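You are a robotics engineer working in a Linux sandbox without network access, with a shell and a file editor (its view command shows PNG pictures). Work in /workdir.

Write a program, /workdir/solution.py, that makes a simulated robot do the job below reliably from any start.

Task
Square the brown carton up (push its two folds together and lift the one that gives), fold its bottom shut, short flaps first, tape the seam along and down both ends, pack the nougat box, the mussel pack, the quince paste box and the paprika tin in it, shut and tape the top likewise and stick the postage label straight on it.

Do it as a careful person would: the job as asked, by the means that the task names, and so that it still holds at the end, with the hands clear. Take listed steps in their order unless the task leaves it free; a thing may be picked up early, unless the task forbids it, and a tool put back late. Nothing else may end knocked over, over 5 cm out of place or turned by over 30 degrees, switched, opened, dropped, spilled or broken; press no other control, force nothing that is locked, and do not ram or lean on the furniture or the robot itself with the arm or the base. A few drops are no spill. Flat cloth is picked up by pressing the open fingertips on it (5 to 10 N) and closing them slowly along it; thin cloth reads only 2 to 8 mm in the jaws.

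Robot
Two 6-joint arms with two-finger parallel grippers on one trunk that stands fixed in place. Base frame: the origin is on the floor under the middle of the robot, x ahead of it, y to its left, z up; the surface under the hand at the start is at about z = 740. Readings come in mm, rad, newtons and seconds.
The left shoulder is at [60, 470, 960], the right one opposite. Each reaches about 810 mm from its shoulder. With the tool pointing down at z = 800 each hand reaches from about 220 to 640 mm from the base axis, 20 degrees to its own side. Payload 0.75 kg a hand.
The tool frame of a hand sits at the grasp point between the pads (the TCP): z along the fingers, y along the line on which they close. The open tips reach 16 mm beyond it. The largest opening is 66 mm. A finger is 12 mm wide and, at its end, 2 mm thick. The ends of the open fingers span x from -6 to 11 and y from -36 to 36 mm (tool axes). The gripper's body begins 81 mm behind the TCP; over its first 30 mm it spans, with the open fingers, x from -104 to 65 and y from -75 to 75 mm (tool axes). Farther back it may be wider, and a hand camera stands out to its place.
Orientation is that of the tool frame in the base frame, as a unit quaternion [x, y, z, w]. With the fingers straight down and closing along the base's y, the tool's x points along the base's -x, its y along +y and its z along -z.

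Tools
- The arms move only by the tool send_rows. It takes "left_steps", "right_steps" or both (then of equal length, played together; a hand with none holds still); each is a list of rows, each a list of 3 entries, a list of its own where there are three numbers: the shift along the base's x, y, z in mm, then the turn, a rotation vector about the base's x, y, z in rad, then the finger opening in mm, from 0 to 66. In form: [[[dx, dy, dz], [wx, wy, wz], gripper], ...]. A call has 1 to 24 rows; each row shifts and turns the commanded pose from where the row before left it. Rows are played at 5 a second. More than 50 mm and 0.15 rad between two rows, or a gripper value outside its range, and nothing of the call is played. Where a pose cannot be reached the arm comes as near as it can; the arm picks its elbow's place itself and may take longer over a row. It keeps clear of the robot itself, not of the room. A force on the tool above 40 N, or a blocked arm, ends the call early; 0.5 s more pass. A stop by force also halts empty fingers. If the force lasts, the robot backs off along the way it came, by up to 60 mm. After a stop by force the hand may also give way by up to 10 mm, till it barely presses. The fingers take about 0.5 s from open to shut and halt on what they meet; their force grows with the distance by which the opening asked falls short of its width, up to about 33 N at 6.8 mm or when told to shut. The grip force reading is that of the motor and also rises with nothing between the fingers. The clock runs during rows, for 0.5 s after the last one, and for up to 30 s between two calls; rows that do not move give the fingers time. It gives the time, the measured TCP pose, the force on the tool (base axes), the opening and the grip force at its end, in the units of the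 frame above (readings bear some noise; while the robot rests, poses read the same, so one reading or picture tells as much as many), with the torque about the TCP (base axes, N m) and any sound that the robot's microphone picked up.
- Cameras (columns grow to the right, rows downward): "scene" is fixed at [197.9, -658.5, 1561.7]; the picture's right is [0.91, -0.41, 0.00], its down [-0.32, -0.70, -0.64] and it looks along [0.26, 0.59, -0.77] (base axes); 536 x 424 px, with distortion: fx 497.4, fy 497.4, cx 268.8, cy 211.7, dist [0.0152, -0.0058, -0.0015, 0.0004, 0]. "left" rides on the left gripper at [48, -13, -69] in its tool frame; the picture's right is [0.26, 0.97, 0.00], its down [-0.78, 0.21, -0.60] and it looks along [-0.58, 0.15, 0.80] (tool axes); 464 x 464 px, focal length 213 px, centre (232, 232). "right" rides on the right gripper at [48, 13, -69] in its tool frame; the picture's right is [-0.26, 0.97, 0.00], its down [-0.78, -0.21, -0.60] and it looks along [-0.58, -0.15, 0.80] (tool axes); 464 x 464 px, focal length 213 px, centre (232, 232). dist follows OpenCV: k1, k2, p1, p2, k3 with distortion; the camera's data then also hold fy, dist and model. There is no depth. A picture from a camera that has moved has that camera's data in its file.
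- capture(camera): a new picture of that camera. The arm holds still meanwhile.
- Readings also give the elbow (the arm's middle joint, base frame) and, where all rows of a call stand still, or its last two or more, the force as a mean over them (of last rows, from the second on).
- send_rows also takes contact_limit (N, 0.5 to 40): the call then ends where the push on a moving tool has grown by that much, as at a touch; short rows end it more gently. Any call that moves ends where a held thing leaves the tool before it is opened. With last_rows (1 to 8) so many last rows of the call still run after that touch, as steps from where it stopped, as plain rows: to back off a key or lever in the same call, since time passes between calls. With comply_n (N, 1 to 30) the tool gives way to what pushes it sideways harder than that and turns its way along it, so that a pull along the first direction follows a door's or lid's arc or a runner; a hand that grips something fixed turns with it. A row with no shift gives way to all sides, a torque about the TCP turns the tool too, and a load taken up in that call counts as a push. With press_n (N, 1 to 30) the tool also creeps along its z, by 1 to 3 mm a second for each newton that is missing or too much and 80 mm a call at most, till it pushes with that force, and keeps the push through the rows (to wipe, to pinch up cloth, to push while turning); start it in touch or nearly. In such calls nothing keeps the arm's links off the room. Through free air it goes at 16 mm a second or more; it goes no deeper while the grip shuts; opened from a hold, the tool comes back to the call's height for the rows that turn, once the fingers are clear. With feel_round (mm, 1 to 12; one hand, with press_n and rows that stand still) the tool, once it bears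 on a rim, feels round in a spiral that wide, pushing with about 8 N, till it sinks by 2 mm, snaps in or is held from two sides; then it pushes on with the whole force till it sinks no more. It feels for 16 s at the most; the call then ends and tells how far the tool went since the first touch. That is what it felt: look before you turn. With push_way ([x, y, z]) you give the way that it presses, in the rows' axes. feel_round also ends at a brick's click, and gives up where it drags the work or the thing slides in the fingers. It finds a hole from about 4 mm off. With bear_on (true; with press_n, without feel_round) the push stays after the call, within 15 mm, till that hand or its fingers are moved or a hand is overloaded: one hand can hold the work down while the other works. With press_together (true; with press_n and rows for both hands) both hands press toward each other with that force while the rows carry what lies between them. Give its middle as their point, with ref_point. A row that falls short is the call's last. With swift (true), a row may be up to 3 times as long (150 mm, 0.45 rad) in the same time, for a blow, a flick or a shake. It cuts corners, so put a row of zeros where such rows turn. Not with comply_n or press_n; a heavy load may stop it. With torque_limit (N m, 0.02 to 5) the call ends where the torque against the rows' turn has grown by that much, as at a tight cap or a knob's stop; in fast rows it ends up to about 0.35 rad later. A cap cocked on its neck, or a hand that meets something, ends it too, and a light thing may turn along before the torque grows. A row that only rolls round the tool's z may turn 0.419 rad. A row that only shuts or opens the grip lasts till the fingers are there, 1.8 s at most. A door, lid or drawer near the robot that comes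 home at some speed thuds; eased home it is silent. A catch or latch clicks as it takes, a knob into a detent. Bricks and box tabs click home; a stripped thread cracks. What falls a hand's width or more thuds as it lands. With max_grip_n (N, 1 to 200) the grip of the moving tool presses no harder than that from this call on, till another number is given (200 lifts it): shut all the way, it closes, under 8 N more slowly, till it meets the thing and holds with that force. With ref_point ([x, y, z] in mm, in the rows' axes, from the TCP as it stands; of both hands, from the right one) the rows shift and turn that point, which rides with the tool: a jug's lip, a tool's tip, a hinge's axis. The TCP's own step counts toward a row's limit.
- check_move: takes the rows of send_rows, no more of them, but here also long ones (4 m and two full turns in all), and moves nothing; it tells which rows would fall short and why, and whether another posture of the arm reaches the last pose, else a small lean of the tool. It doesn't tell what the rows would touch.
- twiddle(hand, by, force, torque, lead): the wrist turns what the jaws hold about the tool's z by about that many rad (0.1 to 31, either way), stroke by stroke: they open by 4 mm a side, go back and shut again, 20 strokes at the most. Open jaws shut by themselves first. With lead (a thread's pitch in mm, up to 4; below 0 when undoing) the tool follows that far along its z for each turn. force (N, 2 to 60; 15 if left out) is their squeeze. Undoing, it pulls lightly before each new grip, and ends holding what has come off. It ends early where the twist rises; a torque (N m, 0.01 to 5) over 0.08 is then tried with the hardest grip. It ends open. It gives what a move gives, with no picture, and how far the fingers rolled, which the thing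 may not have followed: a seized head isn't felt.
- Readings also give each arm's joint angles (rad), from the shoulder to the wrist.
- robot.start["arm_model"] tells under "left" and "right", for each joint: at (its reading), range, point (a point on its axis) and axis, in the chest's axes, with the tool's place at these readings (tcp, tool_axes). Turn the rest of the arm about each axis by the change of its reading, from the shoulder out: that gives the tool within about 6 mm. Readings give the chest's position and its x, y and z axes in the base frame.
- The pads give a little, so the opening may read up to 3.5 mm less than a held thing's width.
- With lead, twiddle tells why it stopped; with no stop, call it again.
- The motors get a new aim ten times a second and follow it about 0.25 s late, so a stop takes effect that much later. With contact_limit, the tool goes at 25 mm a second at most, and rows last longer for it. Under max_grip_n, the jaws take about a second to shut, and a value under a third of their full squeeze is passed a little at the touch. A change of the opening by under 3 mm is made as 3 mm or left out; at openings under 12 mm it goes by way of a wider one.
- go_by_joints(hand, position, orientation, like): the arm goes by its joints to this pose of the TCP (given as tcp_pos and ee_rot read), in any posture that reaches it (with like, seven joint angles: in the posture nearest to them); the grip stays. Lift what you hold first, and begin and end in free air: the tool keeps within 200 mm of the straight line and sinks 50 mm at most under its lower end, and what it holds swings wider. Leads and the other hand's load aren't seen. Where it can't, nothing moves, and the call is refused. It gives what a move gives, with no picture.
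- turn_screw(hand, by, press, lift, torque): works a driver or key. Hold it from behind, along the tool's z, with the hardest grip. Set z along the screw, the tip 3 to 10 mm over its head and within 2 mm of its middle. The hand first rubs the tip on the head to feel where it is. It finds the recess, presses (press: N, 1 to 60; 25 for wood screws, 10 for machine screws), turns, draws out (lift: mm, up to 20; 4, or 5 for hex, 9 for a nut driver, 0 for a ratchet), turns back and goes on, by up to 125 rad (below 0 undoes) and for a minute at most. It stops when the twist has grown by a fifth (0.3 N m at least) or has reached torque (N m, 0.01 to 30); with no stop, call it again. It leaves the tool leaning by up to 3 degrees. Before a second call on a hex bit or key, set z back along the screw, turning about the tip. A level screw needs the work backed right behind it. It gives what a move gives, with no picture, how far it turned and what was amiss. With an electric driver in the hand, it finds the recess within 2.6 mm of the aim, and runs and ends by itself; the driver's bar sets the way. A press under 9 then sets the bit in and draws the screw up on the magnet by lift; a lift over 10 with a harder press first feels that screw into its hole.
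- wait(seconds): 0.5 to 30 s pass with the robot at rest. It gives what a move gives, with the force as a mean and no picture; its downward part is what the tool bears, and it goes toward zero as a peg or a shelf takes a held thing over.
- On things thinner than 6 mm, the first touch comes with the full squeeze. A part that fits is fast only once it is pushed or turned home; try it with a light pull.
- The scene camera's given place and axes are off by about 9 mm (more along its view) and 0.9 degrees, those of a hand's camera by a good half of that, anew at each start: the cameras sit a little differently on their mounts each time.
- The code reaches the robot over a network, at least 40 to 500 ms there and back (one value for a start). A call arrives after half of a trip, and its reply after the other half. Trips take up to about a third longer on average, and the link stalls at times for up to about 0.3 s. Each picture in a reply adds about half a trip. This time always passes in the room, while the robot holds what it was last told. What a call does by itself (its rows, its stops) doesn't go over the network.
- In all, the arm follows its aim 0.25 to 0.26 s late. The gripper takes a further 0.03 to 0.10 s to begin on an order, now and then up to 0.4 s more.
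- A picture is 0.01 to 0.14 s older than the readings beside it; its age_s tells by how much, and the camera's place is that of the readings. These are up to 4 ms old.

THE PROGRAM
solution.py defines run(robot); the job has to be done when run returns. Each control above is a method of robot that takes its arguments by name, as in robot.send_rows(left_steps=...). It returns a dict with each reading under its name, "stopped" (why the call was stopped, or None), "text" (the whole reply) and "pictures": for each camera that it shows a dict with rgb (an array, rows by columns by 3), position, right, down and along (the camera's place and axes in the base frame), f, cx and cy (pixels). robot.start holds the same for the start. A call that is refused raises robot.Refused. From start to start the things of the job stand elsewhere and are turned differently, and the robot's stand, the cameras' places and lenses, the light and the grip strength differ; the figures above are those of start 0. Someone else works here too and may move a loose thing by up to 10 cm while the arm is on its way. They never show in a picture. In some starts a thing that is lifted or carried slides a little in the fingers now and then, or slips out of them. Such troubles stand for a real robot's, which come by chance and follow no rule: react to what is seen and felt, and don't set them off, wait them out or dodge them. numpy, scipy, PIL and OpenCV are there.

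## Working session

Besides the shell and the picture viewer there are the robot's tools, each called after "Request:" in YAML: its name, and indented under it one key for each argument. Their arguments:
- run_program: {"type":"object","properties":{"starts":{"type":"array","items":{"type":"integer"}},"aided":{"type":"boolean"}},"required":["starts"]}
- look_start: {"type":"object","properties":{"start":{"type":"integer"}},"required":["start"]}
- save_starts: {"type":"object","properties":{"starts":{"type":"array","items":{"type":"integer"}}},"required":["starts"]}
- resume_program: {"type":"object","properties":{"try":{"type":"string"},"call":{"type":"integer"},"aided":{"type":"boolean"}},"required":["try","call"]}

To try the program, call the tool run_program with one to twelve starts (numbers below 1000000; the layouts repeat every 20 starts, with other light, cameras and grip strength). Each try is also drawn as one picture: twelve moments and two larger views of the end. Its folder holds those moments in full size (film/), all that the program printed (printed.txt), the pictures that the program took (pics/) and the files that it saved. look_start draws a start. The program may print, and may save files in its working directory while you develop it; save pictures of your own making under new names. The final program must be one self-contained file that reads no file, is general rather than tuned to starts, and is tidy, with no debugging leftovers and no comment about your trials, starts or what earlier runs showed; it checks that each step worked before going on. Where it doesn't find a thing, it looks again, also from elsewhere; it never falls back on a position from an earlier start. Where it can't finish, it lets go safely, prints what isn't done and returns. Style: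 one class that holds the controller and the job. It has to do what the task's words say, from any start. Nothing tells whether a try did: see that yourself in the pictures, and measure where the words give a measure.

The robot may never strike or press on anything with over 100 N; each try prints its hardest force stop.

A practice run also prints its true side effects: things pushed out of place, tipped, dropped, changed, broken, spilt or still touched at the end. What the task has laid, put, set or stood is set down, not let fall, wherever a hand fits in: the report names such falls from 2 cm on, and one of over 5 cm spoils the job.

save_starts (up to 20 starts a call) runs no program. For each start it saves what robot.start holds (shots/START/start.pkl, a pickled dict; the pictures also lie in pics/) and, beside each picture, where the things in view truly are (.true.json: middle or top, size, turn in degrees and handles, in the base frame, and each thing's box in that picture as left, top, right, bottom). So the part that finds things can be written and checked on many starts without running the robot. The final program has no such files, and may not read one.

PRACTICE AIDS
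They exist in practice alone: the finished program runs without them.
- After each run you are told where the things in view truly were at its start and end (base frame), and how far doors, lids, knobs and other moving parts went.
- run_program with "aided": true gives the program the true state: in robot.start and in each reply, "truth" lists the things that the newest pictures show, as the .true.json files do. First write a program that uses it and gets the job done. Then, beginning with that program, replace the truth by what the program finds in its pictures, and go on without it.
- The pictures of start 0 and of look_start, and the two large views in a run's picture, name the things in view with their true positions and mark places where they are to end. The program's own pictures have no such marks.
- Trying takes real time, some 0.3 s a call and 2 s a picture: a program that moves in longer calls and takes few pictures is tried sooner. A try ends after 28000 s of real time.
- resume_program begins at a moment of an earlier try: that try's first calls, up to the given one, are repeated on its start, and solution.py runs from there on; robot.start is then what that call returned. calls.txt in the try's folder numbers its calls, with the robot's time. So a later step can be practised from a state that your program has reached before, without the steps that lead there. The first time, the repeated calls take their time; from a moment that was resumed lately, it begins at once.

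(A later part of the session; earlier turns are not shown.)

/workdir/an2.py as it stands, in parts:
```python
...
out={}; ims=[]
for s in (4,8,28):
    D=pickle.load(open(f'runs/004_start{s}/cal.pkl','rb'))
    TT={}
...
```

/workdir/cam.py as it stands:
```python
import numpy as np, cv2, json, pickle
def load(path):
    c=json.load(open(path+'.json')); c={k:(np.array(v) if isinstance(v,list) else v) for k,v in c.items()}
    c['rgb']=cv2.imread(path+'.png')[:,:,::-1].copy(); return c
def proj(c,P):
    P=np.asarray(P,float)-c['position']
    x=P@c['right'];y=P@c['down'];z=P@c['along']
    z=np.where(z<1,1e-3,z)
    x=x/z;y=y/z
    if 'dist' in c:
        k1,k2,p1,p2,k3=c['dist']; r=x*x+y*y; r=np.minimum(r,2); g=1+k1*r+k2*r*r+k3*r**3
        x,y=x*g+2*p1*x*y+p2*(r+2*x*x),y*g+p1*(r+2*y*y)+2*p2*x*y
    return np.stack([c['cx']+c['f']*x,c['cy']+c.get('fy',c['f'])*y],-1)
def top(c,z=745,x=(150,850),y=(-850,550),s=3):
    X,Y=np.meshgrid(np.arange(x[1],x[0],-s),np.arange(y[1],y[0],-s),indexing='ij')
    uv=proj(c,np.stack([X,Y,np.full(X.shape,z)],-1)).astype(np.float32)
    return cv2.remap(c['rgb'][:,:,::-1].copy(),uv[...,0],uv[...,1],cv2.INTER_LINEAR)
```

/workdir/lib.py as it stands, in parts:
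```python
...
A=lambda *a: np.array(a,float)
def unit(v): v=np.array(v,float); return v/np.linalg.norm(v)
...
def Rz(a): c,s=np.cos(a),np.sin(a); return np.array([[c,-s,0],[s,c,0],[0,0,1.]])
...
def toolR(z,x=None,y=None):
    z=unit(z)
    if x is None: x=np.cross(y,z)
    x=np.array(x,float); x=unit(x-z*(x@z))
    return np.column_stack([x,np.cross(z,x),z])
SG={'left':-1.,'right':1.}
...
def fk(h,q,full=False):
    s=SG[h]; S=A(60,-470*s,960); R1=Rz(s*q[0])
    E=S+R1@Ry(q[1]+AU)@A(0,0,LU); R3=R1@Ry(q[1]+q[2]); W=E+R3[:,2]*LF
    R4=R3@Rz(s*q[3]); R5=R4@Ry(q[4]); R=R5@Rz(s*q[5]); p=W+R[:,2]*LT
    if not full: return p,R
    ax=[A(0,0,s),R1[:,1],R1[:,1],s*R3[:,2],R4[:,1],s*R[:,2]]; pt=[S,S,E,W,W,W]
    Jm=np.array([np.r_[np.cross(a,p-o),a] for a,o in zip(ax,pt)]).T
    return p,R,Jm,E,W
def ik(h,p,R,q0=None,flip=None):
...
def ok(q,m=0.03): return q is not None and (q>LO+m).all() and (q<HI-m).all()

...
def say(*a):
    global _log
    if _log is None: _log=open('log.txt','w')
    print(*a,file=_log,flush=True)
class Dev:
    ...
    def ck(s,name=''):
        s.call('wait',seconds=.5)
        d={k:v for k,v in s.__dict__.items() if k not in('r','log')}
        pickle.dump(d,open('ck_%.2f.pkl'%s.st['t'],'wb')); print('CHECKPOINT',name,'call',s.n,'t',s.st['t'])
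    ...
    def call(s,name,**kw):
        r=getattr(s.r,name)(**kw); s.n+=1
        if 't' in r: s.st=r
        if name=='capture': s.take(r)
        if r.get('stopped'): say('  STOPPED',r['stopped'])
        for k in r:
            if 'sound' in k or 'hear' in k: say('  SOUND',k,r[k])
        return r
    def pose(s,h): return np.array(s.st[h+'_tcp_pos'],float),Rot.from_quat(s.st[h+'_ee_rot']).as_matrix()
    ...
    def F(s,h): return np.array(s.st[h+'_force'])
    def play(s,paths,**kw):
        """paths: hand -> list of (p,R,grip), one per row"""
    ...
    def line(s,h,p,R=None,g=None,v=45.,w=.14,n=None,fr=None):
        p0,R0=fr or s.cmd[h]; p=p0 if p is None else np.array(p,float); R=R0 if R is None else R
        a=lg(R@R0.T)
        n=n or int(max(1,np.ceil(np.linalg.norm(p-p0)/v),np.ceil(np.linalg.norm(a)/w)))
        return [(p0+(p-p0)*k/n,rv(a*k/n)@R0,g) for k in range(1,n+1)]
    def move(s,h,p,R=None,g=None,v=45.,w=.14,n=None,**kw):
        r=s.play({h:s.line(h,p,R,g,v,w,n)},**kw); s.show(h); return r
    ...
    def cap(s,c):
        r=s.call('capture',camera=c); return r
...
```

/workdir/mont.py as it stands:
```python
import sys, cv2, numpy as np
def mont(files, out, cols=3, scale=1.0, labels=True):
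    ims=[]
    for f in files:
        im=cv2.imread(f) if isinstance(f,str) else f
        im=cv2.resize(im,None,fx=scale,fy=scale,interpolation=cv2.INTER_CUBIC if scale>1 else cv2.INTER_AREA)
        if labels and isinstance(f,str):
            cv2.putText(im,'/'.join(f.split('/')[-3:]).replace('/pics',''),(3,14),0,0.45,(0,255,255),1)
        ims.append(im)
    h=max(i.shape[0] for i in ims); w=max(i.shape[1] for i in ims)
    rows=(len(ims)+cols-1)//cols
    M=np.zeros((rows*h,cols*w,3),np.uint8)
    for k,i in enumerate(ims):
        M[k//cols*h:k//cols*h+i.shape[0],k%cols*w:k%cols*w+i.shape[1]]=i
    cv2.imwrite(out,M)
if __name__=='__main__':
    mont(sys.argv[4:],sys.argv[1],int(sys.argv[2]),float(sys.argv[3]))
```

View /workdir/v/a.png

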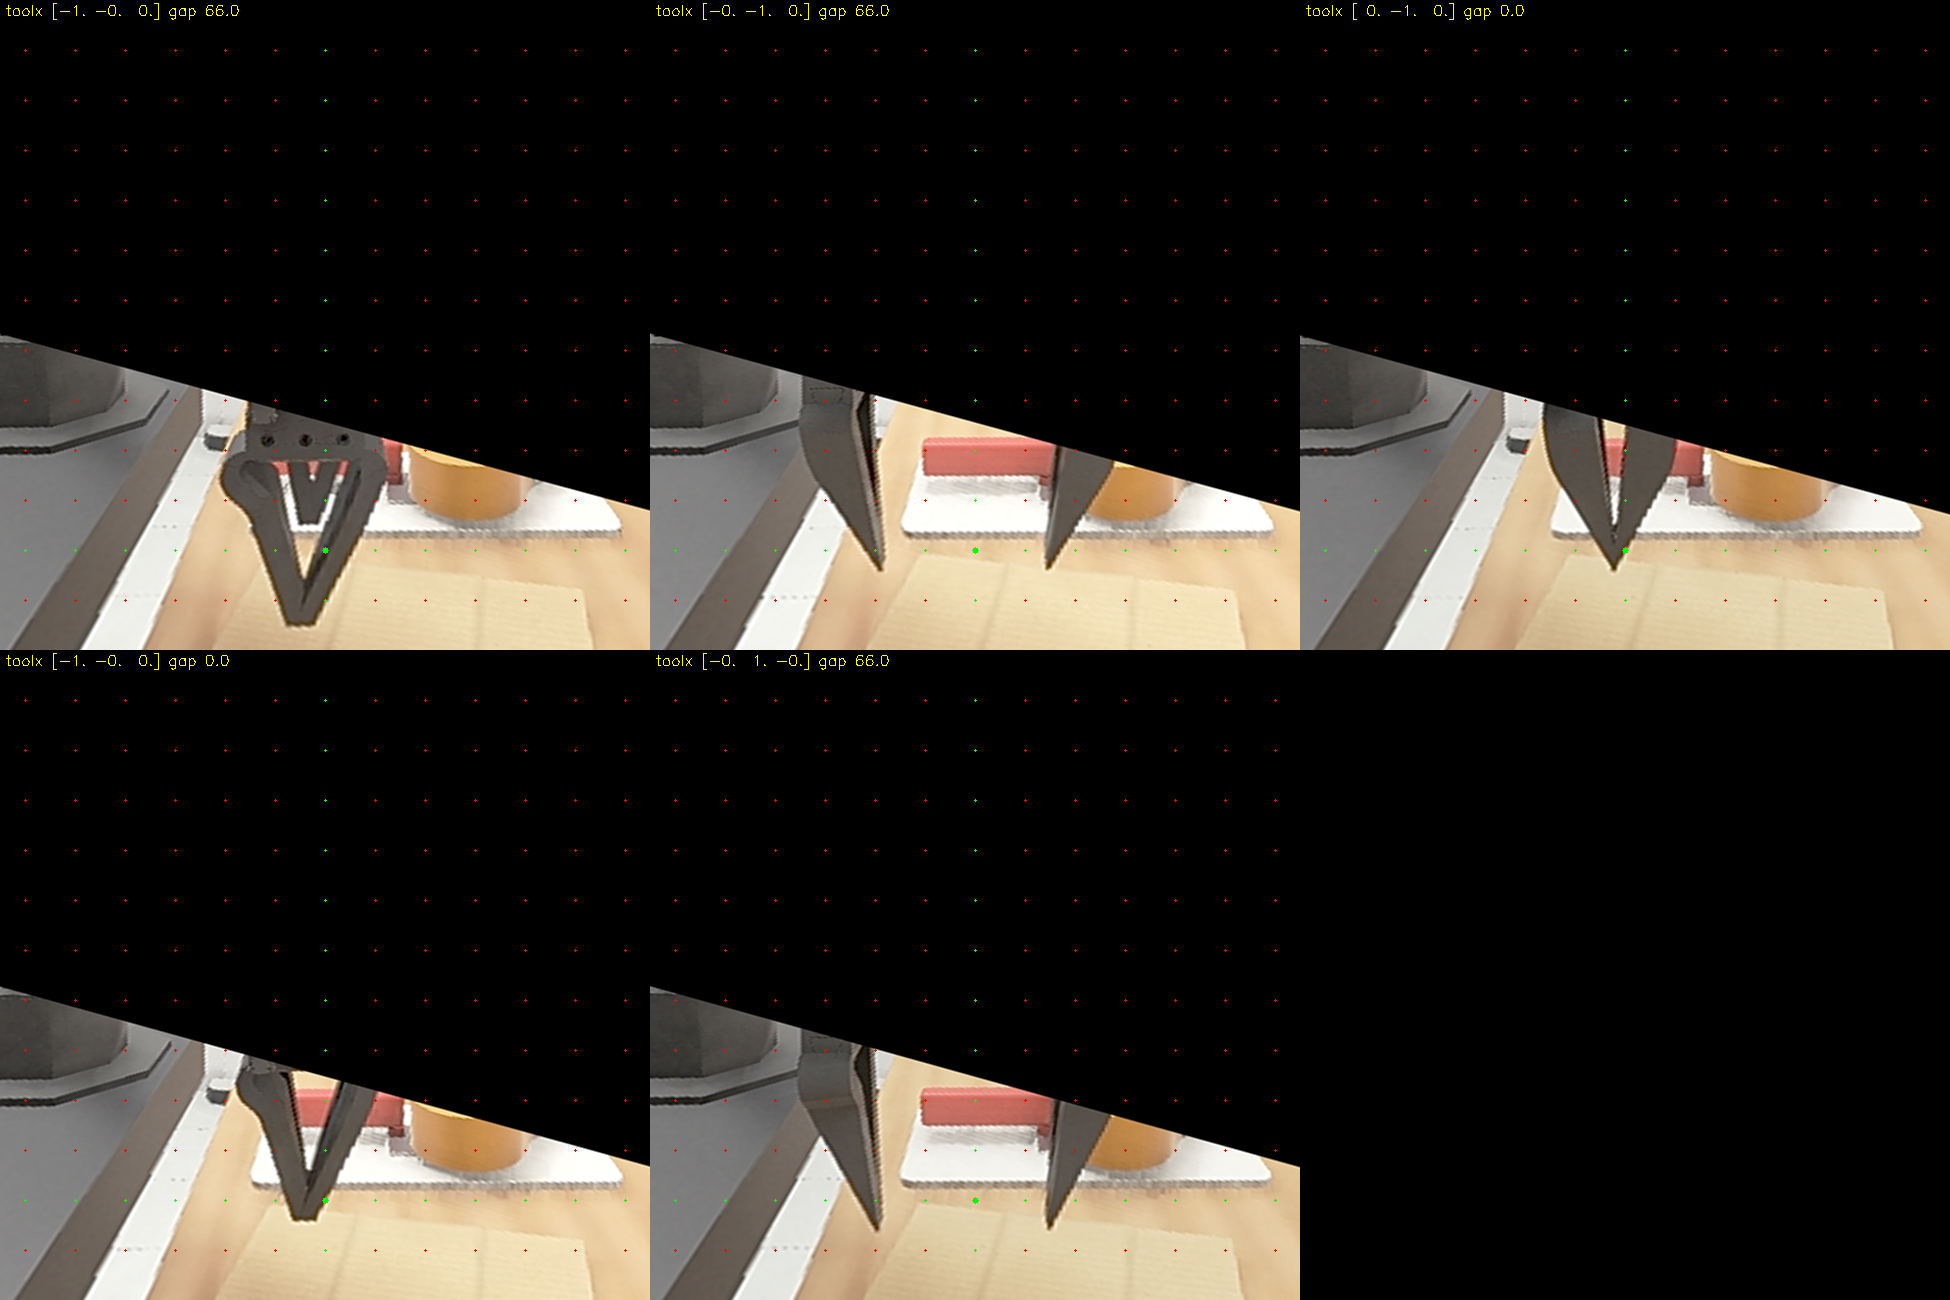

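```bash
cd /workdir
cat > solution.py <<'E'
import sys; sys.path.insert(0,'/workdir')
from lib import *
def run(robot):
    d=Dev(robot); rng=np.random.default_rng(1); out=[]
    T=d.truth; B=np.array(T['parcel board']['centre'])
    def goj(h,q):
        p,R=fk(h,q)
        r=d.call('go_by_joints',hand=h,position=p.tolist(),orientation=Rot.from_matrix(R).as_quat().tolist(),like=np.insert(q,2,0).tolist())
        d.cmd[h]=(p,R)
    D=toolR([0,0,-1],[-1,0,0])
    for h in ('right','left'):
        o='left' if h=='right' else 'right'
        goj(o,ik(o,A(250,-560*SG[o],1080),D)); d.cap('scene')
        k=0
        while k<10:
            tgt=B+A(0,-40,0)+rng.normal(0,20,3)
            tilt=rng.uniform(0,1.1); az=rng.uniform(-1,1)+SG[h]*.8
            z=A(np.sin(tilt)*np.cos(az),np.sin(tilt)*np.sin(az),-np.cos(tilt))
            R=toolR(z,[-np.cos(az),-np.sin(az),-1])@Rz(rng.uniform(-2,2))
            al=R@unit([-.3,0,1]); p=tgt-al*rng.uniform(220,350)
            q=ik(h,p,R,d.q(h))
            if not ok(q,.2) or p[2]<930 or p[0]>520 or p[0]<200 or q[2]<.6 or q[4]<.3 or p[1]*SG[h]>120: continue
            q0=d.q(h); goj(h,q); k+=1
            r=d.cap(h)
            out.append(dict(h=h,qc=q,q0=q0,st={a:b for a,b in d.st.items() if a not in('pictures','truth')},pic=r['pictures'][h],truth=list(d.truth.values())))
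    pickle.dump(out,open('cal.pkl','wb'))
    pics=[]
    goj('left',ik('left',A(330,230,1070),toolR([0,-1,.35],[0,0,1])))
    def shot():
        r=d.cap('left'); pics.append((r['pictures']['left'],d.q('left'),d.q('right'),d.st['right_finger_gap']))
    for a in (0,1,-1):
        goj('right',ik('right',A(330,-100,950),Rz(a*np.pi/2)@D)); shot()
    d.move('right',None,g=0,n=4); shot()
    pickle.dump(pics,open('grip.pkl','wb'))
E
```

```text
(no output)
```

Request:
run_program:
  starts: [6]
  aided: true

```text
start 6: the program crashed; ended at 47 s after 45 calls; force stops 0; side effects: none; picture: runs/006_start6/film.png
truly, at the start (base frame, mm): brown carton middle [431.0, -128.0, 742.0], turned -90.0 degrees; nougat box middle [572.0, 200.0, 759.0], turned 87.0 degrees; brown carton inside top [388.0, -128.0, 816.0], turned -90.0 degrees; mussel pack middle [486.0, 193.0, 762.0], turned 82.0 degrees; quince paste box middle [398.0, 326.0, 766.0], turned 81.0 degrees; paprika tin middle [518.0, 315.0, 781.0], turned 91.0 degrees; postage label middle [372.0, 203.0, 823.0], turned 85.0 degrees; label feeder middle [346.0, 206.0, 785.0], turned 85.0 degrees; brown carton left bottom flap middle [349.0, -95.0, 748.0], turned to 0.0 degrees (shut 90.0, open 0.0); brown carton front bottom flap middle [345.0, -128.0, 742.0], turned to 0.0 degrees (shut 90.0, open 0.0); brown carton left wall middle [431.0, -95.0, 748.0], turned to 2.0 degrees (shut 90.0, open 0.0); parcel board middle [451.0, 246.0, 744.0], turned 85.0 degrees; brown carton left top flap middle [512.0, -95.0, 748.0], turned to 0.0 degrees (shut 90.0, open 0.0); brown carton back bottom flap middle [346.0, -273.0, 751.0], turned to 0.0 degrees (shut 90.0, open 0.0); brown carton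 front top flap middle [516.0, -128.0, 742.0], turned to 0.0 degrees (shut 90.0, open 0.0); brown carton back wall middle [431.0, -273.0, 751.0], turned to 178.0 degrees (shut 90.0, open 0.0)
truly, at the end (base frame, mm): brown carton middle [431.0, -128.0, 742.0], turned -90.0 degrees; nougat box middle [572.0, 200.0, 759.0], turned 87.0 degrees; brown carton inside top [388.0, -128.0, 816.0], turned -90.0 degrees; mussel pack middle [486.0, 193.0, 762.0], turned 82.0 degrees; quince paste box middle [398.0, 326.0, 766.0], turned 81.0 degrees; paprika tin middle [518.0, 315.0, 781.0], turned 91.0 degrees; postage label middle [372.0, 203.0, 823.0], turned 85.0 degrees; label feeder middle [346.0, 206.0, 785.0], turned 85.0 degrees; parcel board middle [451.0, 246.0, 744.0], turned 85.0 degrees; brown carton left bottom flap middle [349.0, -95.0, 748.0], turned to 0.0 degrees (shut 90.0, open 0.0); brown carton left wall middle [431.0, -95.0, 748.0], turned to 2.0 degrees (shut 90.0, open 0.0); brown carton front bottom flap middle [345.0, -128.0, 742.0], turned to 0.0 degrees (shut 90.0, open 0.0); red tape gun middle [459.0, -477.0, 777.0], turned 0.0 degrees; tape gun board middle [460.0, -490.0, 744.0], turned -90.0 degrees; brown carton left top flap middle [512.0, -95.0, 748.0], turned to 0.0 degrees (shut 90.0, open 0.0); brown carton front top flap middle [516.0, -128.0, 742.0], turned to 0.0 degrees (shut 90.0, open 0.0)
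truly, parts that move: brown carton left bottom flap turns from 90 (shut) to 0 (open) degrees: 0 at the start, 0 to 0 on the way, 0 at the end; brown carton front bottom flap turns from 90 (shut) to 0 (open) degrees: 0 at the start, 0 to 0 on the way, 0 at the end; brown carton left wall turns from 90 (shut) to 0 (open) degrees: 2 at the start, 2 to 2 on the way, 2 at the end; brown carton left top flap turns from 90 (shut) to 0 (open) degrees: 0 at the start, 0 to 0 on the way, 0 at the end; brown carton back bottom flap turns from 90 (shut) to 0 (open) degrees: 0 at the start, 0 to 0 on the way, 0 at the end; brown carton front top flap turns from 90 (shut) to 0 (open) degrees: 0 at the start, 0 to 0 on the way, 0 at the end; brown carton back wall turns from 90 (shut) to 0 (open) degrees: 178 at the start, 178 to 178 on the way, 178 at the end; brown carton back top flap turns from 90 (shut) to 0 (open) degrees: 0 at the start, 0 to 0 on the way, 0 at the end
Traceback (most recent call last):
  File "solution.py", line 28, in run
    goj('left',ik('left',A(330,230,1070),toolR([0,-1,.35],[0,0,1])))
    ~~~^^^^^^^^^^^^^^^^^^^^^^^^^^^^^^^^^^^^^^^^^^^^^^^^^^^^^^^^^^^^^
  File "solution.py", line 8, in goj
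    r=d.call('go_by_joints',hand=h,position=p.tolist(),orientation=Rot.from_matrix(R).as_quat().tolist(),like=np.insert(q,2,0).tolist())
  File "/workdir/lib.py", line 67, in call
    r=getattr(s.r,name)(**kw); s.n+=1
Refused: it found no way there; nothing moved
```

```bash
cd /workdir; sed -i 's/for s in (4,8,28):/for s in (6,):/; s/runs\/004_start/runs\/006_start/' an2.py; python3 an2.py >/dev/null; python3 an3.py | grep "m 0"
cat >> lib.py <<'E'

DEAD=A(3,14,7.5,4.5,5.5,4.5)/1000; SAG=A(0,17,3,0,2,0)/1000
DQS={4:{'right':[1.8,.8,-.7,-4.1,-.6,2.3],'left':[.6,.3,-.8,-3.0,1.8,.3]}}
class Ctl(Dev):
    """poses are true poses; friction and sag are fed forward"""
    def __init__(s,robot,dq=None):
        s.dq={h:np.radians(dq[h]) for h in SG} if dq else None
        s.fs={h:np.zeros(6) for h in SG}; s.sag={h:SAG.copy() for h in SG}; s.qd={}
        Dev.__init__(s,robot)
        for h in SG: s.qd.setdefault(h,s.q(h))
    def goal(s,h): return fk(h,s.qd[h]+s.dq[h])
    def true(s,h): return fk(h,s.q(h)+s.dq[h])
    def solve(s,h,p,R,q0=None):
        q=ik(h,p,R,(s.qd[h] if q0 is None else q0)+s.dq[h])
        if q is None: raise Exception(f'out of reach {h} {p}')
        q=q-s.dq[h]
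        if not ok(q,0): say('  LIMIT',h,q)
        return q
    def goj(s,h,p,R,flip=0):
        q=ik(h,np.array(p,float),R,flip=flip)-s.dq[h]; s.fs[h]=np.clip((q-s.q(h))/.003,-1,1); qc=q+s.fs[h]*DEAD-s.sag[h]; pc,Rc=fk(h,qc)
        s.call('go_by_joints',hand=h,position=pc.tolist(),orientation=Rot.from_matrix(Rc).as_quat().tolist(),like=np.insert(qc,2,0).tolist())
        s.cmd[h]=(pc,Rc); s.qd[h]=q; s.rep(h)
    def run(s,paths,**kw):
        """paths: hand -> list of (p,R,grip) true poses"""
        out={}
        for h,P in paths.items():
            out[h]=[]
            for p,R,g in P:
                q=s.solve(h,p,R); s.fs[h]=np.clip(s.fs[h]+(q-s.qd[h])/.002,-1,1); s.qd[h]=q
                out[h].append(fk(h,q+s.fs[h]*DEAD-s.sag[h])+(g,))
        r=s.play(out,**kw); s.rep(*paths); return r
    def seg(s,h,p=None,R=None,g=None,v=30.,w=.11,n=None,fr=None): return s.line(h,p,R,g,v,w,n,fr or s.goal(h))
    def go(s,h,p=None,R=None,g=None,v=30.,w=.11,n=None,**kw): return s.run({h:s.seg(h,p,R,g,v,w,n)},**kw)
    def by(s,h,d,**kw): return s.go(h,s.goal(h)[0]+np.array(d,float),**kw)
    def settle(s,h,n=2,tol=1.5):
        for _ in range(n):
            if np.linalg.norm(s.true(h)[0]-s.goal(h)[0])<tol: break
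            p,R=s.goal(h); e=s.q(h)-s.qd[h]
            s.sag[h]=s.sag[h]+e*.8; s.qd[h]=s.q(h); s.run({h:[(p,R,None)]})
    def rep(s,*hs):
        for h in hs:
            p,R=s.true(h); pc,Rc=s.goal(h)
            say(f"[{s.n}] {h[0]} {p.round(0)} err {(p-pc).round(1)} eq {((s.q(h)-s.qd[h])*1000).round(0)} F {s.F(h)} gap {s.st[h+'_finger_gap']} gf {s.st[h+'_grasp_force']}")
    def state(s,c='scene'):
        s.cap(c); T=s.truth; 
        new=[t['name'].replace('brown carton ','') for t in s.last_truth]
        say('   ',c,'|',', '.join(f"{''.join(w[0] for w in n.split())} {T[n]['now']:.0f}" for n in T if 'now' in T[n] and n in new),'| inside',T['inside']['top'],T['inside']['yaw'], '| carton',*([T['brown carton'][k] for k in('centre','yaw','tilt')] if 'brown carton' in new else []))
    def take(s,r):
        if 'truth' in r: s.last_truth=r['truth']
        Dev.take(s,r)
E
```

```text
6 r 10 m 0 rms mm [1.4 1.3 0.8] deg [0.14 0.12 0.27] dq [ 0.3 -0.8  1.2  0.3 -2.1 -0.6] cam [-3.1  2.9  6.2] [-0.5  0.2 -0.1]
6 l 10 m 0 rms mm [0.9 0.6 0.5] deg [0.08 0.11 0.12] dq [ 0.5  0.5 -0.7 -1.3  0.3 -0.5] cam [-4.7  3.7  8.6] [-0.2  0.2 -0. ]
```

```bash
cd /workdir; cat >> lib.py <<'E'
DQS[6]={'right':[.3,-.8,1.2,.3,-2.1,-.6],'left':[.5,.5,-.7,-1.3,.3,-.5]}
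def tilt(t,az): t,az=np.radians([t,az]); return A(np.sin(t)*np.cos(az),np.sin(t)*np.sin(az),-np.cos(t))
E
cat > solution.py <<'E'
import sys; sys.path.insert(0,'/workdir')
from lib import *
def run(robot):
    d=Ctl(robot,DQS[6])
    RL=toolR(tilt(40,-90),[0,1,-1]); tl=A(2.5,0,16)
    RR=toolR(tilt(25,90),[-1,0,0])
    sg=np.sign(RR[:,1]@A(0,-1,0)); tr=A(2.5,33*sg,16)
    d.goj('left',A(431,-8,830)-RL@tl,RL); d.goj('right',A(431,-392,830)-RR@tr,RR)
    d.go('left',A(431,-8,760)-RL@tl); d.settle('left'); d.go('right',A(431,-392,760)-RR@tr); d.settle('right')
    d.cap('left'); d.cap('right')
    for z in (750,745,740,735,730,725):
        d.run({'left':d.seg('left',A(431,-8,z)-RL@tl,n=2),'right':d.seg('right',A(431,-392,z)-RR@tr,n=2)})
        say('      tips',z,*[(d.true(h)[0]+d.true(h)[1]@t).round(1) for h,t in(('left',tl),('right',tr))])
    d.run({'left':d.seg('left',A(431,-8,738)-RL@tl,n=2),'right':d.seg('right',A(431,-392,739)-RR@tr,n=2)})
    d.ck('down')
    for y in (-380,-370,-360,-350):
        d.go('right',A(431,y,740)-RR@tr,n=3); d.rep('left')
    d.state(); d.cap('right')
    for a in (6,12,20,35,50,65):
        r=147-14; t=np.radians(a)
        d.go('right',A(431,-233+12-r*np.cos(t),738+147*np.sin(t))-RR@tr,v=8); d.rep('left'); d.state()
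    d.cap('right'); d.cap('left')
    d.ck('half')
E
```

```text
(no output)
```

Request:
run_program:
  starts: [6]
  aided: true

```text
start 6: the program ran to its end; ended at 33 s after 39 calls; force stops 1, the hardest at 40 N; side effects: none; picture: runs/007_start6/film.png
truly, at the start (base frame, mm): brown carton middle [431.0, -128.0, 742.0], turned -90.0 degrees; nougat box middle [572.0, 200.0, 759.0], turned 87.0 degrees; brown carton inside top [388.0, -128.0, 816.0], turned -90.0 degrees; mussel pack middle [486.0, 193.0, 762.0], turned 82.0 degrees; quince paste box middle [398.0, 326.0, 766.0], turned 81.0 degrees; paprika tin middle [518.0, 315.0, 781.0], turned 91.0 degrees; postage label middle [372.0, 203.0, 823.0], turned 85.0 degrees; label feeder middle [346.0, 206.0, 785.0], turned 85.0 degrees; brown carton left bottom flap middle [349.0, -95.0, 748.0], turned to 0.0 degrees (shut 90.0, open 0.0); brown carton front bottom flap middle [345.0, -128.0, 742.0], turned to 0.0 degrees (shut 90.0, open 0.0); brown carton left wall middle [431.0, -95.0, 748.0], turned to 2.0 degrees (shut 90.0, open 0.0); parcel board middle [451.0, 246.0, 744.0], turned 85.0 degrees; brown carton left top flap middle [512.0, -95.0, 748.0], turned to 0.0 degrees (shut 90.0, open 0.0); brown carton back bottom flap middle [346.0, -273.0, 751.0], turned to 0.0 degrees (shut 90.0, open 0.0); brown carton front top flap middle [516.0, -128.0, 742.0], turned to 0.0 degrees (shut 90.0, open 0.0); brown carton back wall middle [431.0, -273.0, 751.0], turned to 178.0 degrees (shut 90.0, open 0.0)
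truly, at the end (base frame, mm): brown carton middle [431.0, -110.0, 742.0], turned -90.0 degrees; nougat box middle [572.0, 200.0, 759.0], turned 87.0 degrees; brown carton inside top [389.0, -110.0, 816.0], turned -90.0 degrees; mussel pack middle [486.0, 193.0, 762.0], turned 82.0 degrees; quince paste box middle [398.0, 326.0, 766.0], turned 81.0 degrees; paprika tin middle [518.0, 315.0, 781.0], turned 91.0 degrees; postage label middle [372.0, 203.0, 823.0], turned 85.0 degrees; brown carton left wall middle [432.0, -78.0, 748.0], turned to 2.0 degrees (shut 90.0, open 0.0); brown carton left bottom flap middle [350.0, -77.0, 748.0], turned to 0.0 degrees (shut 90.0, open 0.0); brown carton left top flap middle [513.0, -78.0, 748.0], turned to 0.0 degrees (shut 90.0, open 0.0); brown carton front bottom flap middle [346.0, -110.0, 742.0], turned to -0.0 degrees (shut 90.0, open 0.0); brown carton front top flap middle [516.0, -111.0, 742.0], turned to -0.0 degrees (shut 90.0, open 0.0); brown carton back wall middle [430.0, -255.0, 751.0], turned to 178.0 degrees (shut 90.0, open 0.0); brown carton back top flap middle [515.0, -256.0, 751.0], turned to 0.0 degrees (shut 90.0, open 0.0); brown carton back bottom flap middle [345.0, -255.0, 751.0], turned to 0.0 degrees (shut 90.0, open 0.0); label feeder middle [346.0, 206.0, 785.0], turned 85.0 degrees
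truly, parts that move: brown carton left bottom flap turns from 90 (shut) to 0 (open) degrees: 0 at the start, 0 to 0 on the way, 0 at the end; brown carton front bottom flap turns from 90 (shut) to 0 (open) degrees: 0 at the start, 0 to 0 on the way, -0 at the end; brown carton left wall turns from 90 (shut) to 0 (open) degrees: 2 at the start, 2 to 2 on the way, 2 at the end; brown carton left top flap turns from 90 (shut) to 0 (open) degrees: 0 at the start, 0 to 0 on the way, 0 at the end; brown carton back bottom flap turns from 90 (shut) to 0 (open) degrees: 0 at the start, 0 to 0 on the way, 0 at the end; brown carton front top flap turns from 90 (shut) to 0 (open) degrees: 0 at the start, 0 to 0 on the way, -0 at the end; brown carton back wall turns from 90 (shut) to 0 (open) degrees: 178 at the start, 178 to 178 on the way, 178 at the end; brown carton back top flap turns from 90 (shut) to 0 (open) degrees: 0 at the start, 0 to 0 on the way, 0 at the end
CHECKPOINT down call 18 t 18.3
CHECKPOINT half call 39 t 33.4
```

```bash
cd /workdir; cat > last.sh <<'E'
#!/bin/bash
# usage: last.sh [cols scale glob...]  -> prints log of newest run, montage of its pictures in v/a.png
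R=$(ls -d /workdir/runs/*/ | sort | tail -1); echo $R; cat $R/log.txt | cut -c1-${W:-220} | tail -${N:-80}
cd $R/pics; F=$(ls ${3:-*.png} | grep -v ^000_ | tail -${M:-12}); python3 /workdir/mont.py /workdir/v/a.png ${1:-4} ${2:-0.8} $F
E
chmod +x last.sh; ./last.sh
```

```text
/workdir/runs/007_start6/
[1] l [431.   2. 841.] err [-0.   1.4 -2.9] eq [ 0.  2.  4. -6. -4.  5.] F [-9.6  8.3  4. ] gap 66.1 gf 0.2
[2] r [ 433. -369.  856.] err [-0.3 -0.5 -2.2] eq [-2.  7. -2. -0.  2.  1.] F [10.9  0.3 -4.1] gap 66.1 gf 0.1
[3] l [432.   2. 771.] err [ 1.4  1.1 -2.7] eq [  0.   5.  -6. -20.  -3.  18.] F [-9.1  7.6  5.2] gap 66.1 gf 0.0
[4] l [429.   1. 771.] err [-1.5  0.1 -2.9] eq [  0.   5.   2.  12.   1. -17.] F [ 7.2 -7.6 -4.5] gap 66.1 gf 0.0
[5] l [429.   1. 770.] err [-2.   1.  -3.9] eq [ 0.  5.  4.  8.  1. -7.] F [-1.3  1.3 -4.3] gap 66.1 gf 0.0
[6] r [ 435. -367.  795.] err [1.1 2.2 6.6] eq [  5. -19.   3.  -0.   1.   6.] F [-2.7  2.6 16.1] gap 64.8 gf 0.2
[7] r [ 436. -366.  793.] err [2.8 3.2 4.6] eq [  7. -10.  -4.   3.  -1.   1.] F [-14.    2.5  18.8] gap 64.4 gf 0.0
[8] r [ 437. -367.  793.] err [3.6 1.8 4.3] eq [  2.  -8.  -5.   7.  -1. -11.] F [-2.5  6.7 20.8] gap 63.7 gf 0.1
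[11] l [433.   1. 767.] err [1.5 0.2 3.2] eq [-2. -7.  4.  5. -3. -3.] F [-8.9  7.8  5.4] gap 66.1 gf 0.0
[11] r [ 431. -373.  770.] err [-2.9 -4.2 -8.3] eq [-10.  22.  -0.  -4.  -1.  -1.] F [ 1.6 -0.5  9.9] gap 65.5 gf 0.0
      tips 750 [432.6  -7.8 753.2] [ 427.4 -396.3  741.9]
[12] l [433.   1. 761.] err [1.7 0.2 2.5] eq [-2. -5.  3.  5. -3. -6.] F [-5.1  6.1  5.4] gap 66.1 gf 0.1
[12] r [ 431. -374.  770.] err [-2.4 -4.8 -3.2] eq [-14.   8.   2.  -3.   7.   9.] F [-3.7 -2.1 20.3] gap 65.1 gf 0.1
      tips 745 [432.8  -7.9 747.5] [ 427.7 -396.8  741.8]
[13] l [432.   1. 757.] err [1.3 0.4 2.7] eq [-2. -6.  5.  6. -3. -5.] F [-9.6  9.5  9.2] gap 66.1 gf 0.1
[13] r [ 432. -374.  770.] err [-1.5 -5.2  1.9] eq [-16.  -6.   2.  -7.  15.  22.] F [-8.8 -3.8 28.5] gap 64.8 gf 0.1
      tips 740 [432.3  -7.7 742.7] [ 428.4 -397.1  741.9]
  STOPPED stopped in row 2 (right hand): the force on the tool passed its limit at 40 N (the readings are from after the stop); the commanded pose is now the measured one
[14] l [434.  -0. 757.] err [ 3.4 -0.7  8.2] eq [ -4. -14.   1.   6.   2.   7.] F [-1.   4.   3.3] gap 66.1 gf 0.1
[14] r [ 432. -373.  770.] err [-1.7 -4.5  6.9] eq [-14. -19.   3. -16.  25.  45.] F [ 0.4 -0.9  6.4] gap 65.5 gf 0.1
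      tips 735 [434.5  -8.9 743.3] [ 427.9 -396.3  741.9]
[15] l [434.  -1. 757.] err [ 2.9 -1.7 13.5] eq [ -2. -25.   4.  -1.   4.   7.] F [-1.8  2.2  2.4] gap 66.1 gf 0.0
[15] r [ 432. -373.  770.] err [-1.6 -4.3 12. ] eq [-14. -33.   4. -24.  35.  56.] F [-11.2  -0.9  12.4] gap 65.5 gf 0.1
      tips 730 [434.   -9.9 743.6] [ 428.1 -396.   742. ]
[16] l [434.  -2. 757.] err [ 3.3 -2.2 18.4] eq [ -2. -36.   8.  -4.   5.   9.] F [-8.   8.8  9.5] gap 66.1 gf 0.0
[16] r [ 432. -373.  770.] err [-1.3 -4.6 16.9] eq [-16. -46.   5. -30.  44.  69.] F [-15.9  -5.   23.4] gap 65.5 gf 0.1
      tips 725 [434.5 -10.4 743.5] [ 428.2 -396.3  741.8]
[17] l [432.   2. 758.] err [0.6 1.3 5.8] eq [ -4. -14.   7.  -2.   8.  11.] F [ 10.8 -10.3  -8.2] gap 66.1 gf 0.2
[17] r [ 431. -374.  777.] err [-2.4 -5.3  9.1] eq [-17. -24.   2. -21.  35.  43.] F [ 3.4  0.9 -7. ] gap 66.1 gf 0.1
[19] r [ 433. -360.  778.] err [-0.5 -3.4  9.7] eq [-11. -25.  -1. -20.  30.  44.] F [-0.3 -1.2 -5. ] gap 66.1 gf 0.1
[19] l [430.   3. 757.] err [-0.5  2.2  5.6] eq [ -4. -16.  11.  -4.  10.  11.] F [ 8.3 -9.  -7.9] gap 66.1 gf 0.0
[20] r [ 435. -351.  779.] err [ 1.9 -4.  10.2] eq [-12. -27.   0. -15.  20.  41.] F [-3.1 -1.1 -1.2] gap 66.1 gf 0.0
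[20] l [430.   3. 757.] err [-1.   2.6  5. ] eq [ -4. -16.  13.  -4.  10.  11.] F [ 9.1 -7.  -7.7] gap 66.1 gf 0.0
[21] r [ 434. -342.  779.] err [ 0.6 -4.9 11. ] eq [-15. -29.   1. -20.  28.  45.] F [-8.4 -1.5  4. ] gap 66.1 gf 0.0
[21] l [430.   3. 758.] err [-0.7  2.3  6.1] eq [ -4. -18.  13.  -4.  10.  11.] F [ 7.2 -8.3 -7.7] gap 66.1 gf 0.1
[22] r [ 437. -336.  780.] err [ 3.1 -9.  11.2] eq [-24. -30.   0. -25.  24.  43.] F [-8.6 -6.2  5.9] gap 66.1 gf 0.0
[22] l [431.   3. 758.] err [-0.5  2.9  6. ] eq [ -5. -18.  13.  -6.  11.  11.] F [ 6.8 -5.1 -6.5] gap 66.1 gf 0.0
    scene | lbf 0, lw 2, ltf 0, bbf 0, bw 178, btf 0, rw 2, rtf -0, rbf -0 | inside [390.0, -110.0, 816.0] -90.0 | carton [432.0, -110.0, 742.0] -90.0 0
[25] r [ 434. -336.  789.] err [ 0.4 -5.8  7.5] eq [-15. -18.  -4. -23.  28.  39.] F [ 6.6  0.9 -7.3] gap 66.1 gf 0.1
[25] l [431.   3. 759.] err [-0.2  2.6  7.2] eq [ -5. -20.  13.  -6.  11.  11.] F [ 6.1 -5.  -6.6] gap 66.1 gf 0.0
    scene | lbf 0, fbf 0, lw 2, ltf 0, bbf 0, ftf 0, bw 178, btf 0 | inside [389.0, -108.0, 819.0] -90.0 | carton [431.0, -110.0, 745.0] -90.0 2
[27] r [ 434. -332.  806.] err [ 0.7 -4.2  8.7] eq [-12. -20.  -6. -20.  30.  42.] F [-1.4 -0.6 -7.2] gap 66.1 gf 0.1
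[27] l [431.   3. 759.] err [-0.4  2.8  6.8] eq [ -5. -20.  14.  -6.  11.  11.] F [ 7.1 -7.1 -6.5] gap 66.1 gf 0.1
    scene | lbf 0, fbf -0, lw 2, ltf 0, bbf 0, ftf -0, bw 178, btf 0 | inside [389.0, -110.0, 816.0] -90.0 | carton [431.0, -110.0, 742.0] -90.0 0
[29] r [ 435. -326.  825.] err [ 1.1 -3.4  8.3] eq [-11. -15. -12. -16.  34.  39.] F [ 0.  -0.3 -6.6] gap 66.1 gf 0.0
[29] l [431.   3. 759.] err [-0.4  2.8  6.8] eq [ -5. -20.  14.  -6.  11.  11.] F [ 6.1 -5.1 -5.3] gap 66.1 gf 0.0
    scene | lbf 0, fbf -0, lw 2, ltf 0, bbf 0, ftf -0, bw 178, btf 0 | inside [389.0, -110.0, 816.0] -90.0 | carton [431.0, -110.0, 742.0] -90.0 0
[31] r [ 436. -311.  859.] err [ 2.3 -4.4  8.3] eq [-15. -10. -18. -11.  37.  32.] F [-0.8 -1.  -6.7] gap 66.1 gf 0.1
[31] l [431.   3. 759.] err [-0.3  2.7  7.4] eq [ -5. -21.  14.  -6.  11.  11.] F [ 5.9 -5.4 -5.7] gap 66.1 gf 0.0
    scene | lbf 0, fbf -0, lw 2, ltf 0, bbf 0, ftf -0, bw 178, btf 0 | inside [389.0, -110.0, 816.0] -90.0 | carton [431.0, -110.0, 742.0] -90.0 0
[33] r [ 436. -288.  886.] err [ 2.1 -4.3  7.3] eq [-12.  -6. -21. -15.  38.  34.] F [-1.1  0.2 -7.5] gap 66.1 gf 0.0
[33] l [431.   3. 759.] err [-0.3  2.7  7.4] eq [ -5. -21.  14.  -6.  11.  11.] F [ 4.3 -3.7 -5.9] gap 66.1 gf 0.1
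    scene | lbf 0, fbf -0, lw 2, ltf 0, bbf 0, ftf -0, bw 178, btf 0 | inside [389.0, -110.0, 816.0] -90.0 | carton [431.0, -110.0, 742.0] -90.0 0
[35] r [ 437. -258.  907.] err [ 3.7 -4.4  7.5] eq [-12.  -2. -27. -15.  38.  36.] F [-0.2 -0.8 -6.1] gap 66.1 gf 0.0
[35] l [431.   3. 760.] err [-0.4  2.4  8.6] eq [ -5. -23.  14.  -6.  13.  11.] F [ 5.  -3.7 -6.1] gap 66.1 gf 0.0
    scene | lbf 0, fbf -0, lw 2, ltf 0, bbf 0, ftf -0, bw 178, btf 0 | inside [389.0, -110.0, 816.0] -90.0 | carton [431.0, -110.0, 742.0] -90.0 0
```

View /workdir/v/a.png

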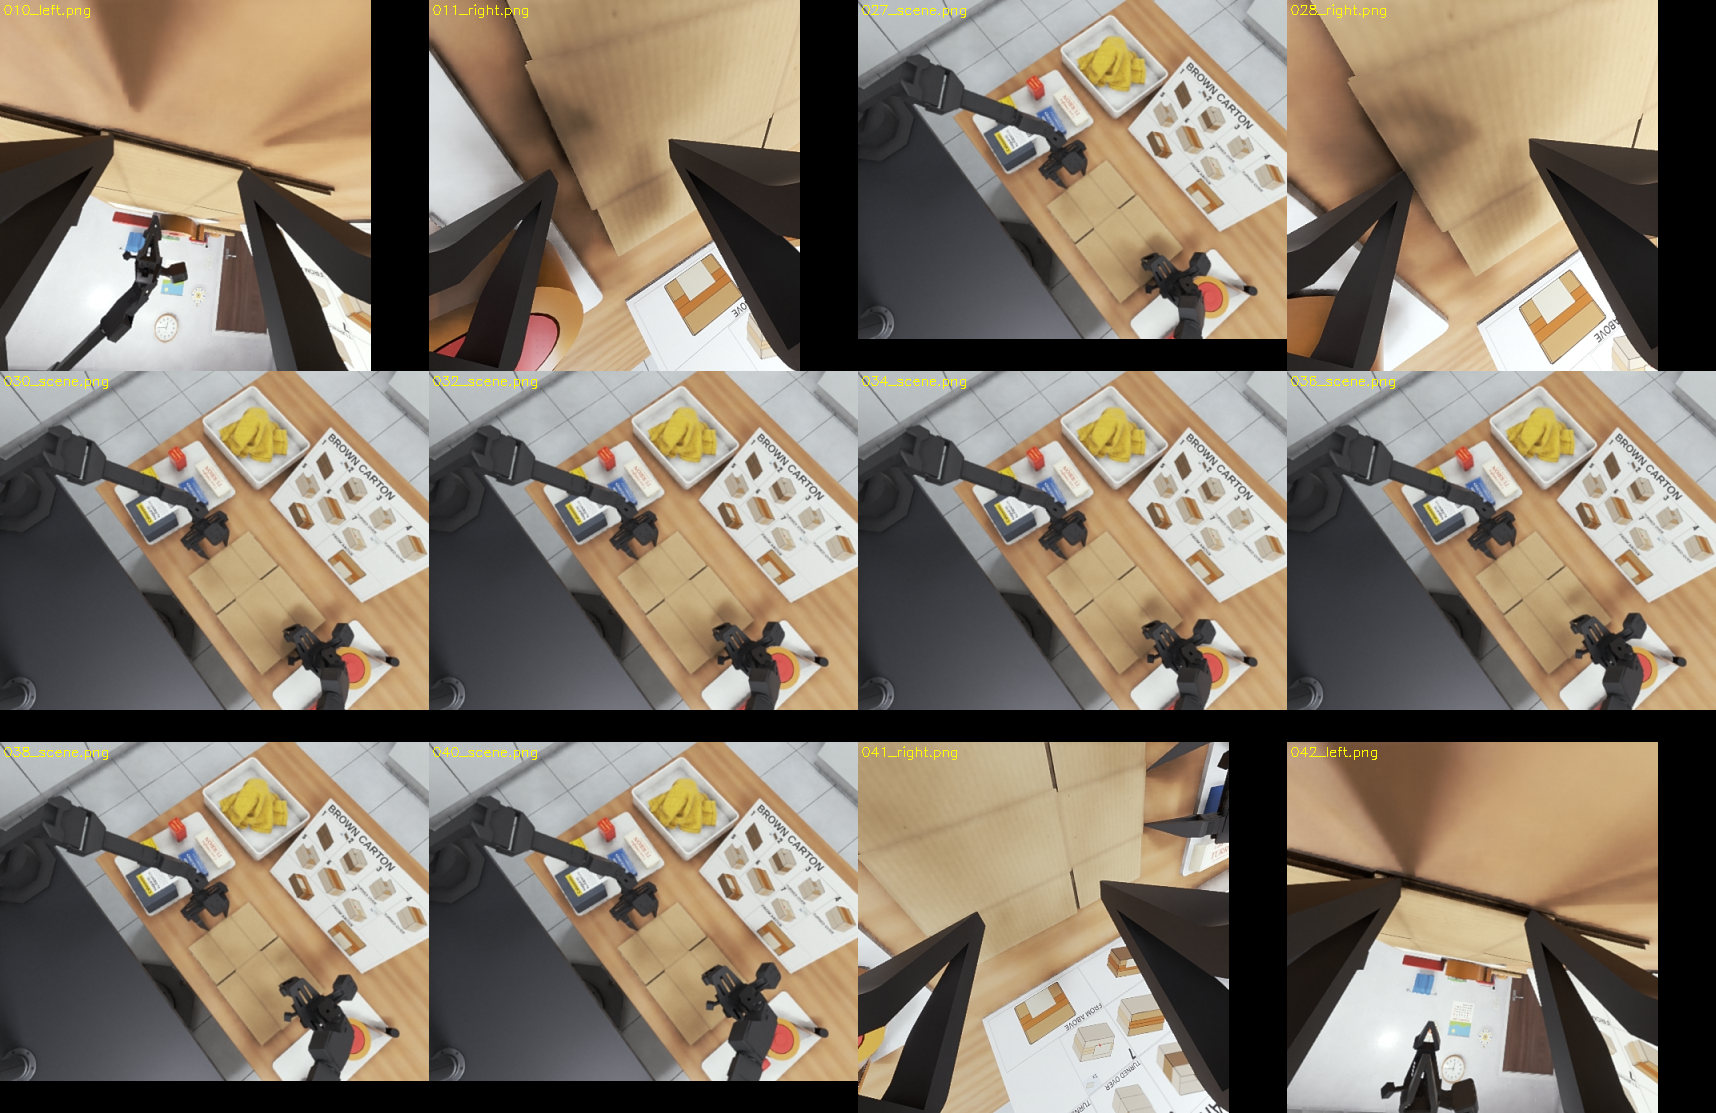

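```bash
cd /workdir
python3 - <<'E'
s=open('/workdir/lib.py').read()
s=s.replace("""        r=s.play(out,**kw); s.rep(*paths); return r""","""        r=s.play(out,**kw); s.rep(*paths)
        if r['stopped'] and 'now the measured' in r['stopped']:
            for h in SG:
                s.cmd[h]=s.pose(h); s.qd[h]=s.q(h); s.fs[h]=np.clip(s.sag[h]/DEAD,-1,1)
        return r""")
s=s.replace("""            say(f"[{s.n}] {h[0]} {p.round(0)} err {(p-pc).round(1)} eq {((s.q(h)-s.qd[h])*1000).round(0)} F {s.F(h)} gap {s.st[h+'_finger_gap']} gf {s.st[h+'_grasp_force']}")""",
"""            I=lambda v:' '.join('%.0f'%x for x in v)
            say(f"[{s.n}] {h[0]} {I(p)} | e {I(p-pc)} | F {I(s.F(h))}"+(f" | gap {s.st[h+'_finger_gap']} gf {s.st[h+'_grasp_force']}" if s.grip[h]<66 else ''))""")
s=s.replace("s.sag[h]=s.sag[h]+e*.8;","s.sag[h]=s.sag[h]+np.clip(e*.7,-.006,.006);")
open('/workdir/lib.py','w').write(s)
E
cat > solution.py <<'E'
import sys; sys.path.insert(0,'/workdir')
from lib import *
def run(robot):
    d=Ctl(robot,DQS[6])
    for h in SG: d.sag[h]=SAG.copy()
    RL=toolR(tilt(40,-90),[0,1,-1]); tl=A(2.5,0,16)
    RR=toolR(tilt(25,90),[-1,0,0])
    sg=np.sign(RR[:,1]@A(0,-1,0)); tr=A(2.5,33*sg,16)
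    d.by('left',[0,0,50])
    d.goj('left',A(431,4,800)-RL@tl,RL); d.goj('right',A(425,-370,800)-RR@tr,RR)
    d.run({'left':d.seg('left',A(431,4,741)-RL@tl,v=15),'right':d.seg('right',A(425,-370,741)-RR@tr,v=15)})
    for y in (-355,-345,-335):
        d.go('right',A(425,y,742)-RR@tr,n=3); d.rep('left')
    d.state(); d.cap('right')
    for a in (6,12,20,35,50,65):
        r=147-14; t=np.radians(a)
        d.go('right',A(425,-215+12-r*np.cos(t),740+147*np.sin(t))-RR@tr,v=8); d.rep('left'); d.state()
    d.cap('right'); d.cap('left')
    d.ck('half')
E
```

```text
(no output)
```

Request:
resume_program:
  try: "runs/007_start6"
  call: 39
  aided: true

```text
start 6: the program ran to its end; ended at 52 s after 24 calls; force stops 1, the hardest at 40 N; side effects: carton left is still touched; carton right is still touched; picture: runs/008_start6/film.png
truly, at the start (base frame, mm): brown carton middle [431.0, -128.0, 742.0], turned -90.0 degrees; nougat box middle [572.0, 200.0, 759.0], turned 87.0 degrees; brown carton inside top [388.0, -128.0, 816.0], turned -90.0 degrees; mussel pack middle [486.0, 193.0, 762.0], turned 82.0 degrees; quince paste box middle [398.0, 326.0, 766.0], turned 81.0 degrees; paprika tin middle [518.0, 315.0, 781.0], turned 91.0 degrees; postage label middle [372.0, 203.0, 823.0], turned 85.0 degrees; label feeder middle [346.0, 206.0, 785.0], turned 85.0 degrees; brown carton left bottom flap middle [349.0, -95.0, 748.0], turned to 0.0 degrees (shut 90.0, open 0.0); brown carton front bottom flap middle [345.0, -128.0, 742.0], turned to 0.0 degrees (shut 90.0, open 0.0); brown carton left wall middle [431.0, -95.0, 748.0], turned to 2.0 degrees (shut 90.0, open 0.0); parcel board middle [451.0, 246.0, 744.0], turned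 85.0 degrees; brown carton left top flap middle [512.0, -95.0, 748.0], turned to 0.0 degrees (shut 90.0, open 0.0); brown carton back bottom flap middle [346.0, -273.0, 751.0], turned to 0.0 degrees (shut 90.0, open 0.0); brown carton front top flap middle [516.0, -128.0, 742.0], turned to 0.0 degrees (shut 90.0, open 0.0); brown carton back wall middle [431.0, -273.0, 751.0], turned to 178.0 degrees (shut 90.0, open 0.0)
truly, at the end (base frame, mm): brown carton middle [435.0, -89.0, 797.0], turned -89.0 degrees; nougat box middle [572.0, 200.0, 759.0], turned 87.0 degrees; brown carton inside top [393.0, -50.0, 860.0], turned -89.0 degrees; mussel pack middle [486.0, 193.0, 762.0], turned 82.0 degrees; quince paste box middle [398.0, 326.0, 766.0], turned 81.0 degrees; paprika tin middle [518.0, 315.0, 781.0], turned 91.0 degrees; postage label middle [372.0, 203.0, 823.0], turned 85.0 degrees; brown carton back wall middle [437.0, -207.0, 882.0], turned to 178.0 degrees (shut 90.0, open 0.0); brown carton right bottom flap middle [356.0, -239.0, 894.0], turned to -0.0 degrees (shut 90.0, open 0.0); brown carton left wall middle [435.0, -58.0, 785.0], turned to 2.0 degrees (shut 90.0, open 0.0); brown carton back bottom flap middle [352.0, -208.0, 882.0], turned to 0.0 degrees (shut 90.0, open 0.0); brown carton back top flap middle [522.0, -206.0, 882.0], turned to 0.0 degrees (shut 90.0, open 0.0); brown carton left top flap middle [516.0, -57.0, 785.0], turned to 0.0 degrees (shut 90.0, open 0.0); brown carton left bottom flap middle [354.0, -59.0, 785.0], turned to 0.0 degrees (shut 90.0, open 0.0); brown carton front top flap middle [521.0, -88.0, 797.0], turned to -0.0 degrees (shut 90.0, open 0.0); brown carton front bottom flap middle [350.0, -90.0, 797.0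], turned to 0.0 degrees (shut 90.0, open 0.0)
truly, parts that move: brown carton left bottom flap turns from 90 (shut) to 0 (open) degrees: 0 at the start, 0 to 0 on the way, 0 at the end; brown carton front bottom flap turns from 90 (shut) to 0 (open) degrees: 0 at the start, 0 to 0 on the way, 0 at the end; brown carton left wall turns from 90 (shut) to 0 (open) degrees: 2 at the start, 2 to 2 on the way, 2 at the end; brown carton left top flap turns from 90 (shut) to 0 (open) degrees: 0 at the start, 0 to 0 on the way, 0 at the end; brown carton back bottom flap turns from 90 (shut) to 0 (open) degrees: 0 at the start, 0 to 0 on the way, 0 at the end; brown carton front top flap turns from 90 (shut) to 0 (open) degrees: 0 at the start, 0 to 0 on the way, -0 at the end; brown carton back wall turns from 90 (shut) to 0 (open) degrees: 178 at the start, 178 to 178 on the way, 178 at the end; brown carton back top flap turns from 90 (shut) to 0 (open) degrees: 0 at the start, 0 to 0 on the way, 0 at the end
loaded /workdir/runs/007_start6/ck_33.40.pkl
CHECKPOINT half call 63 t 51.9
```

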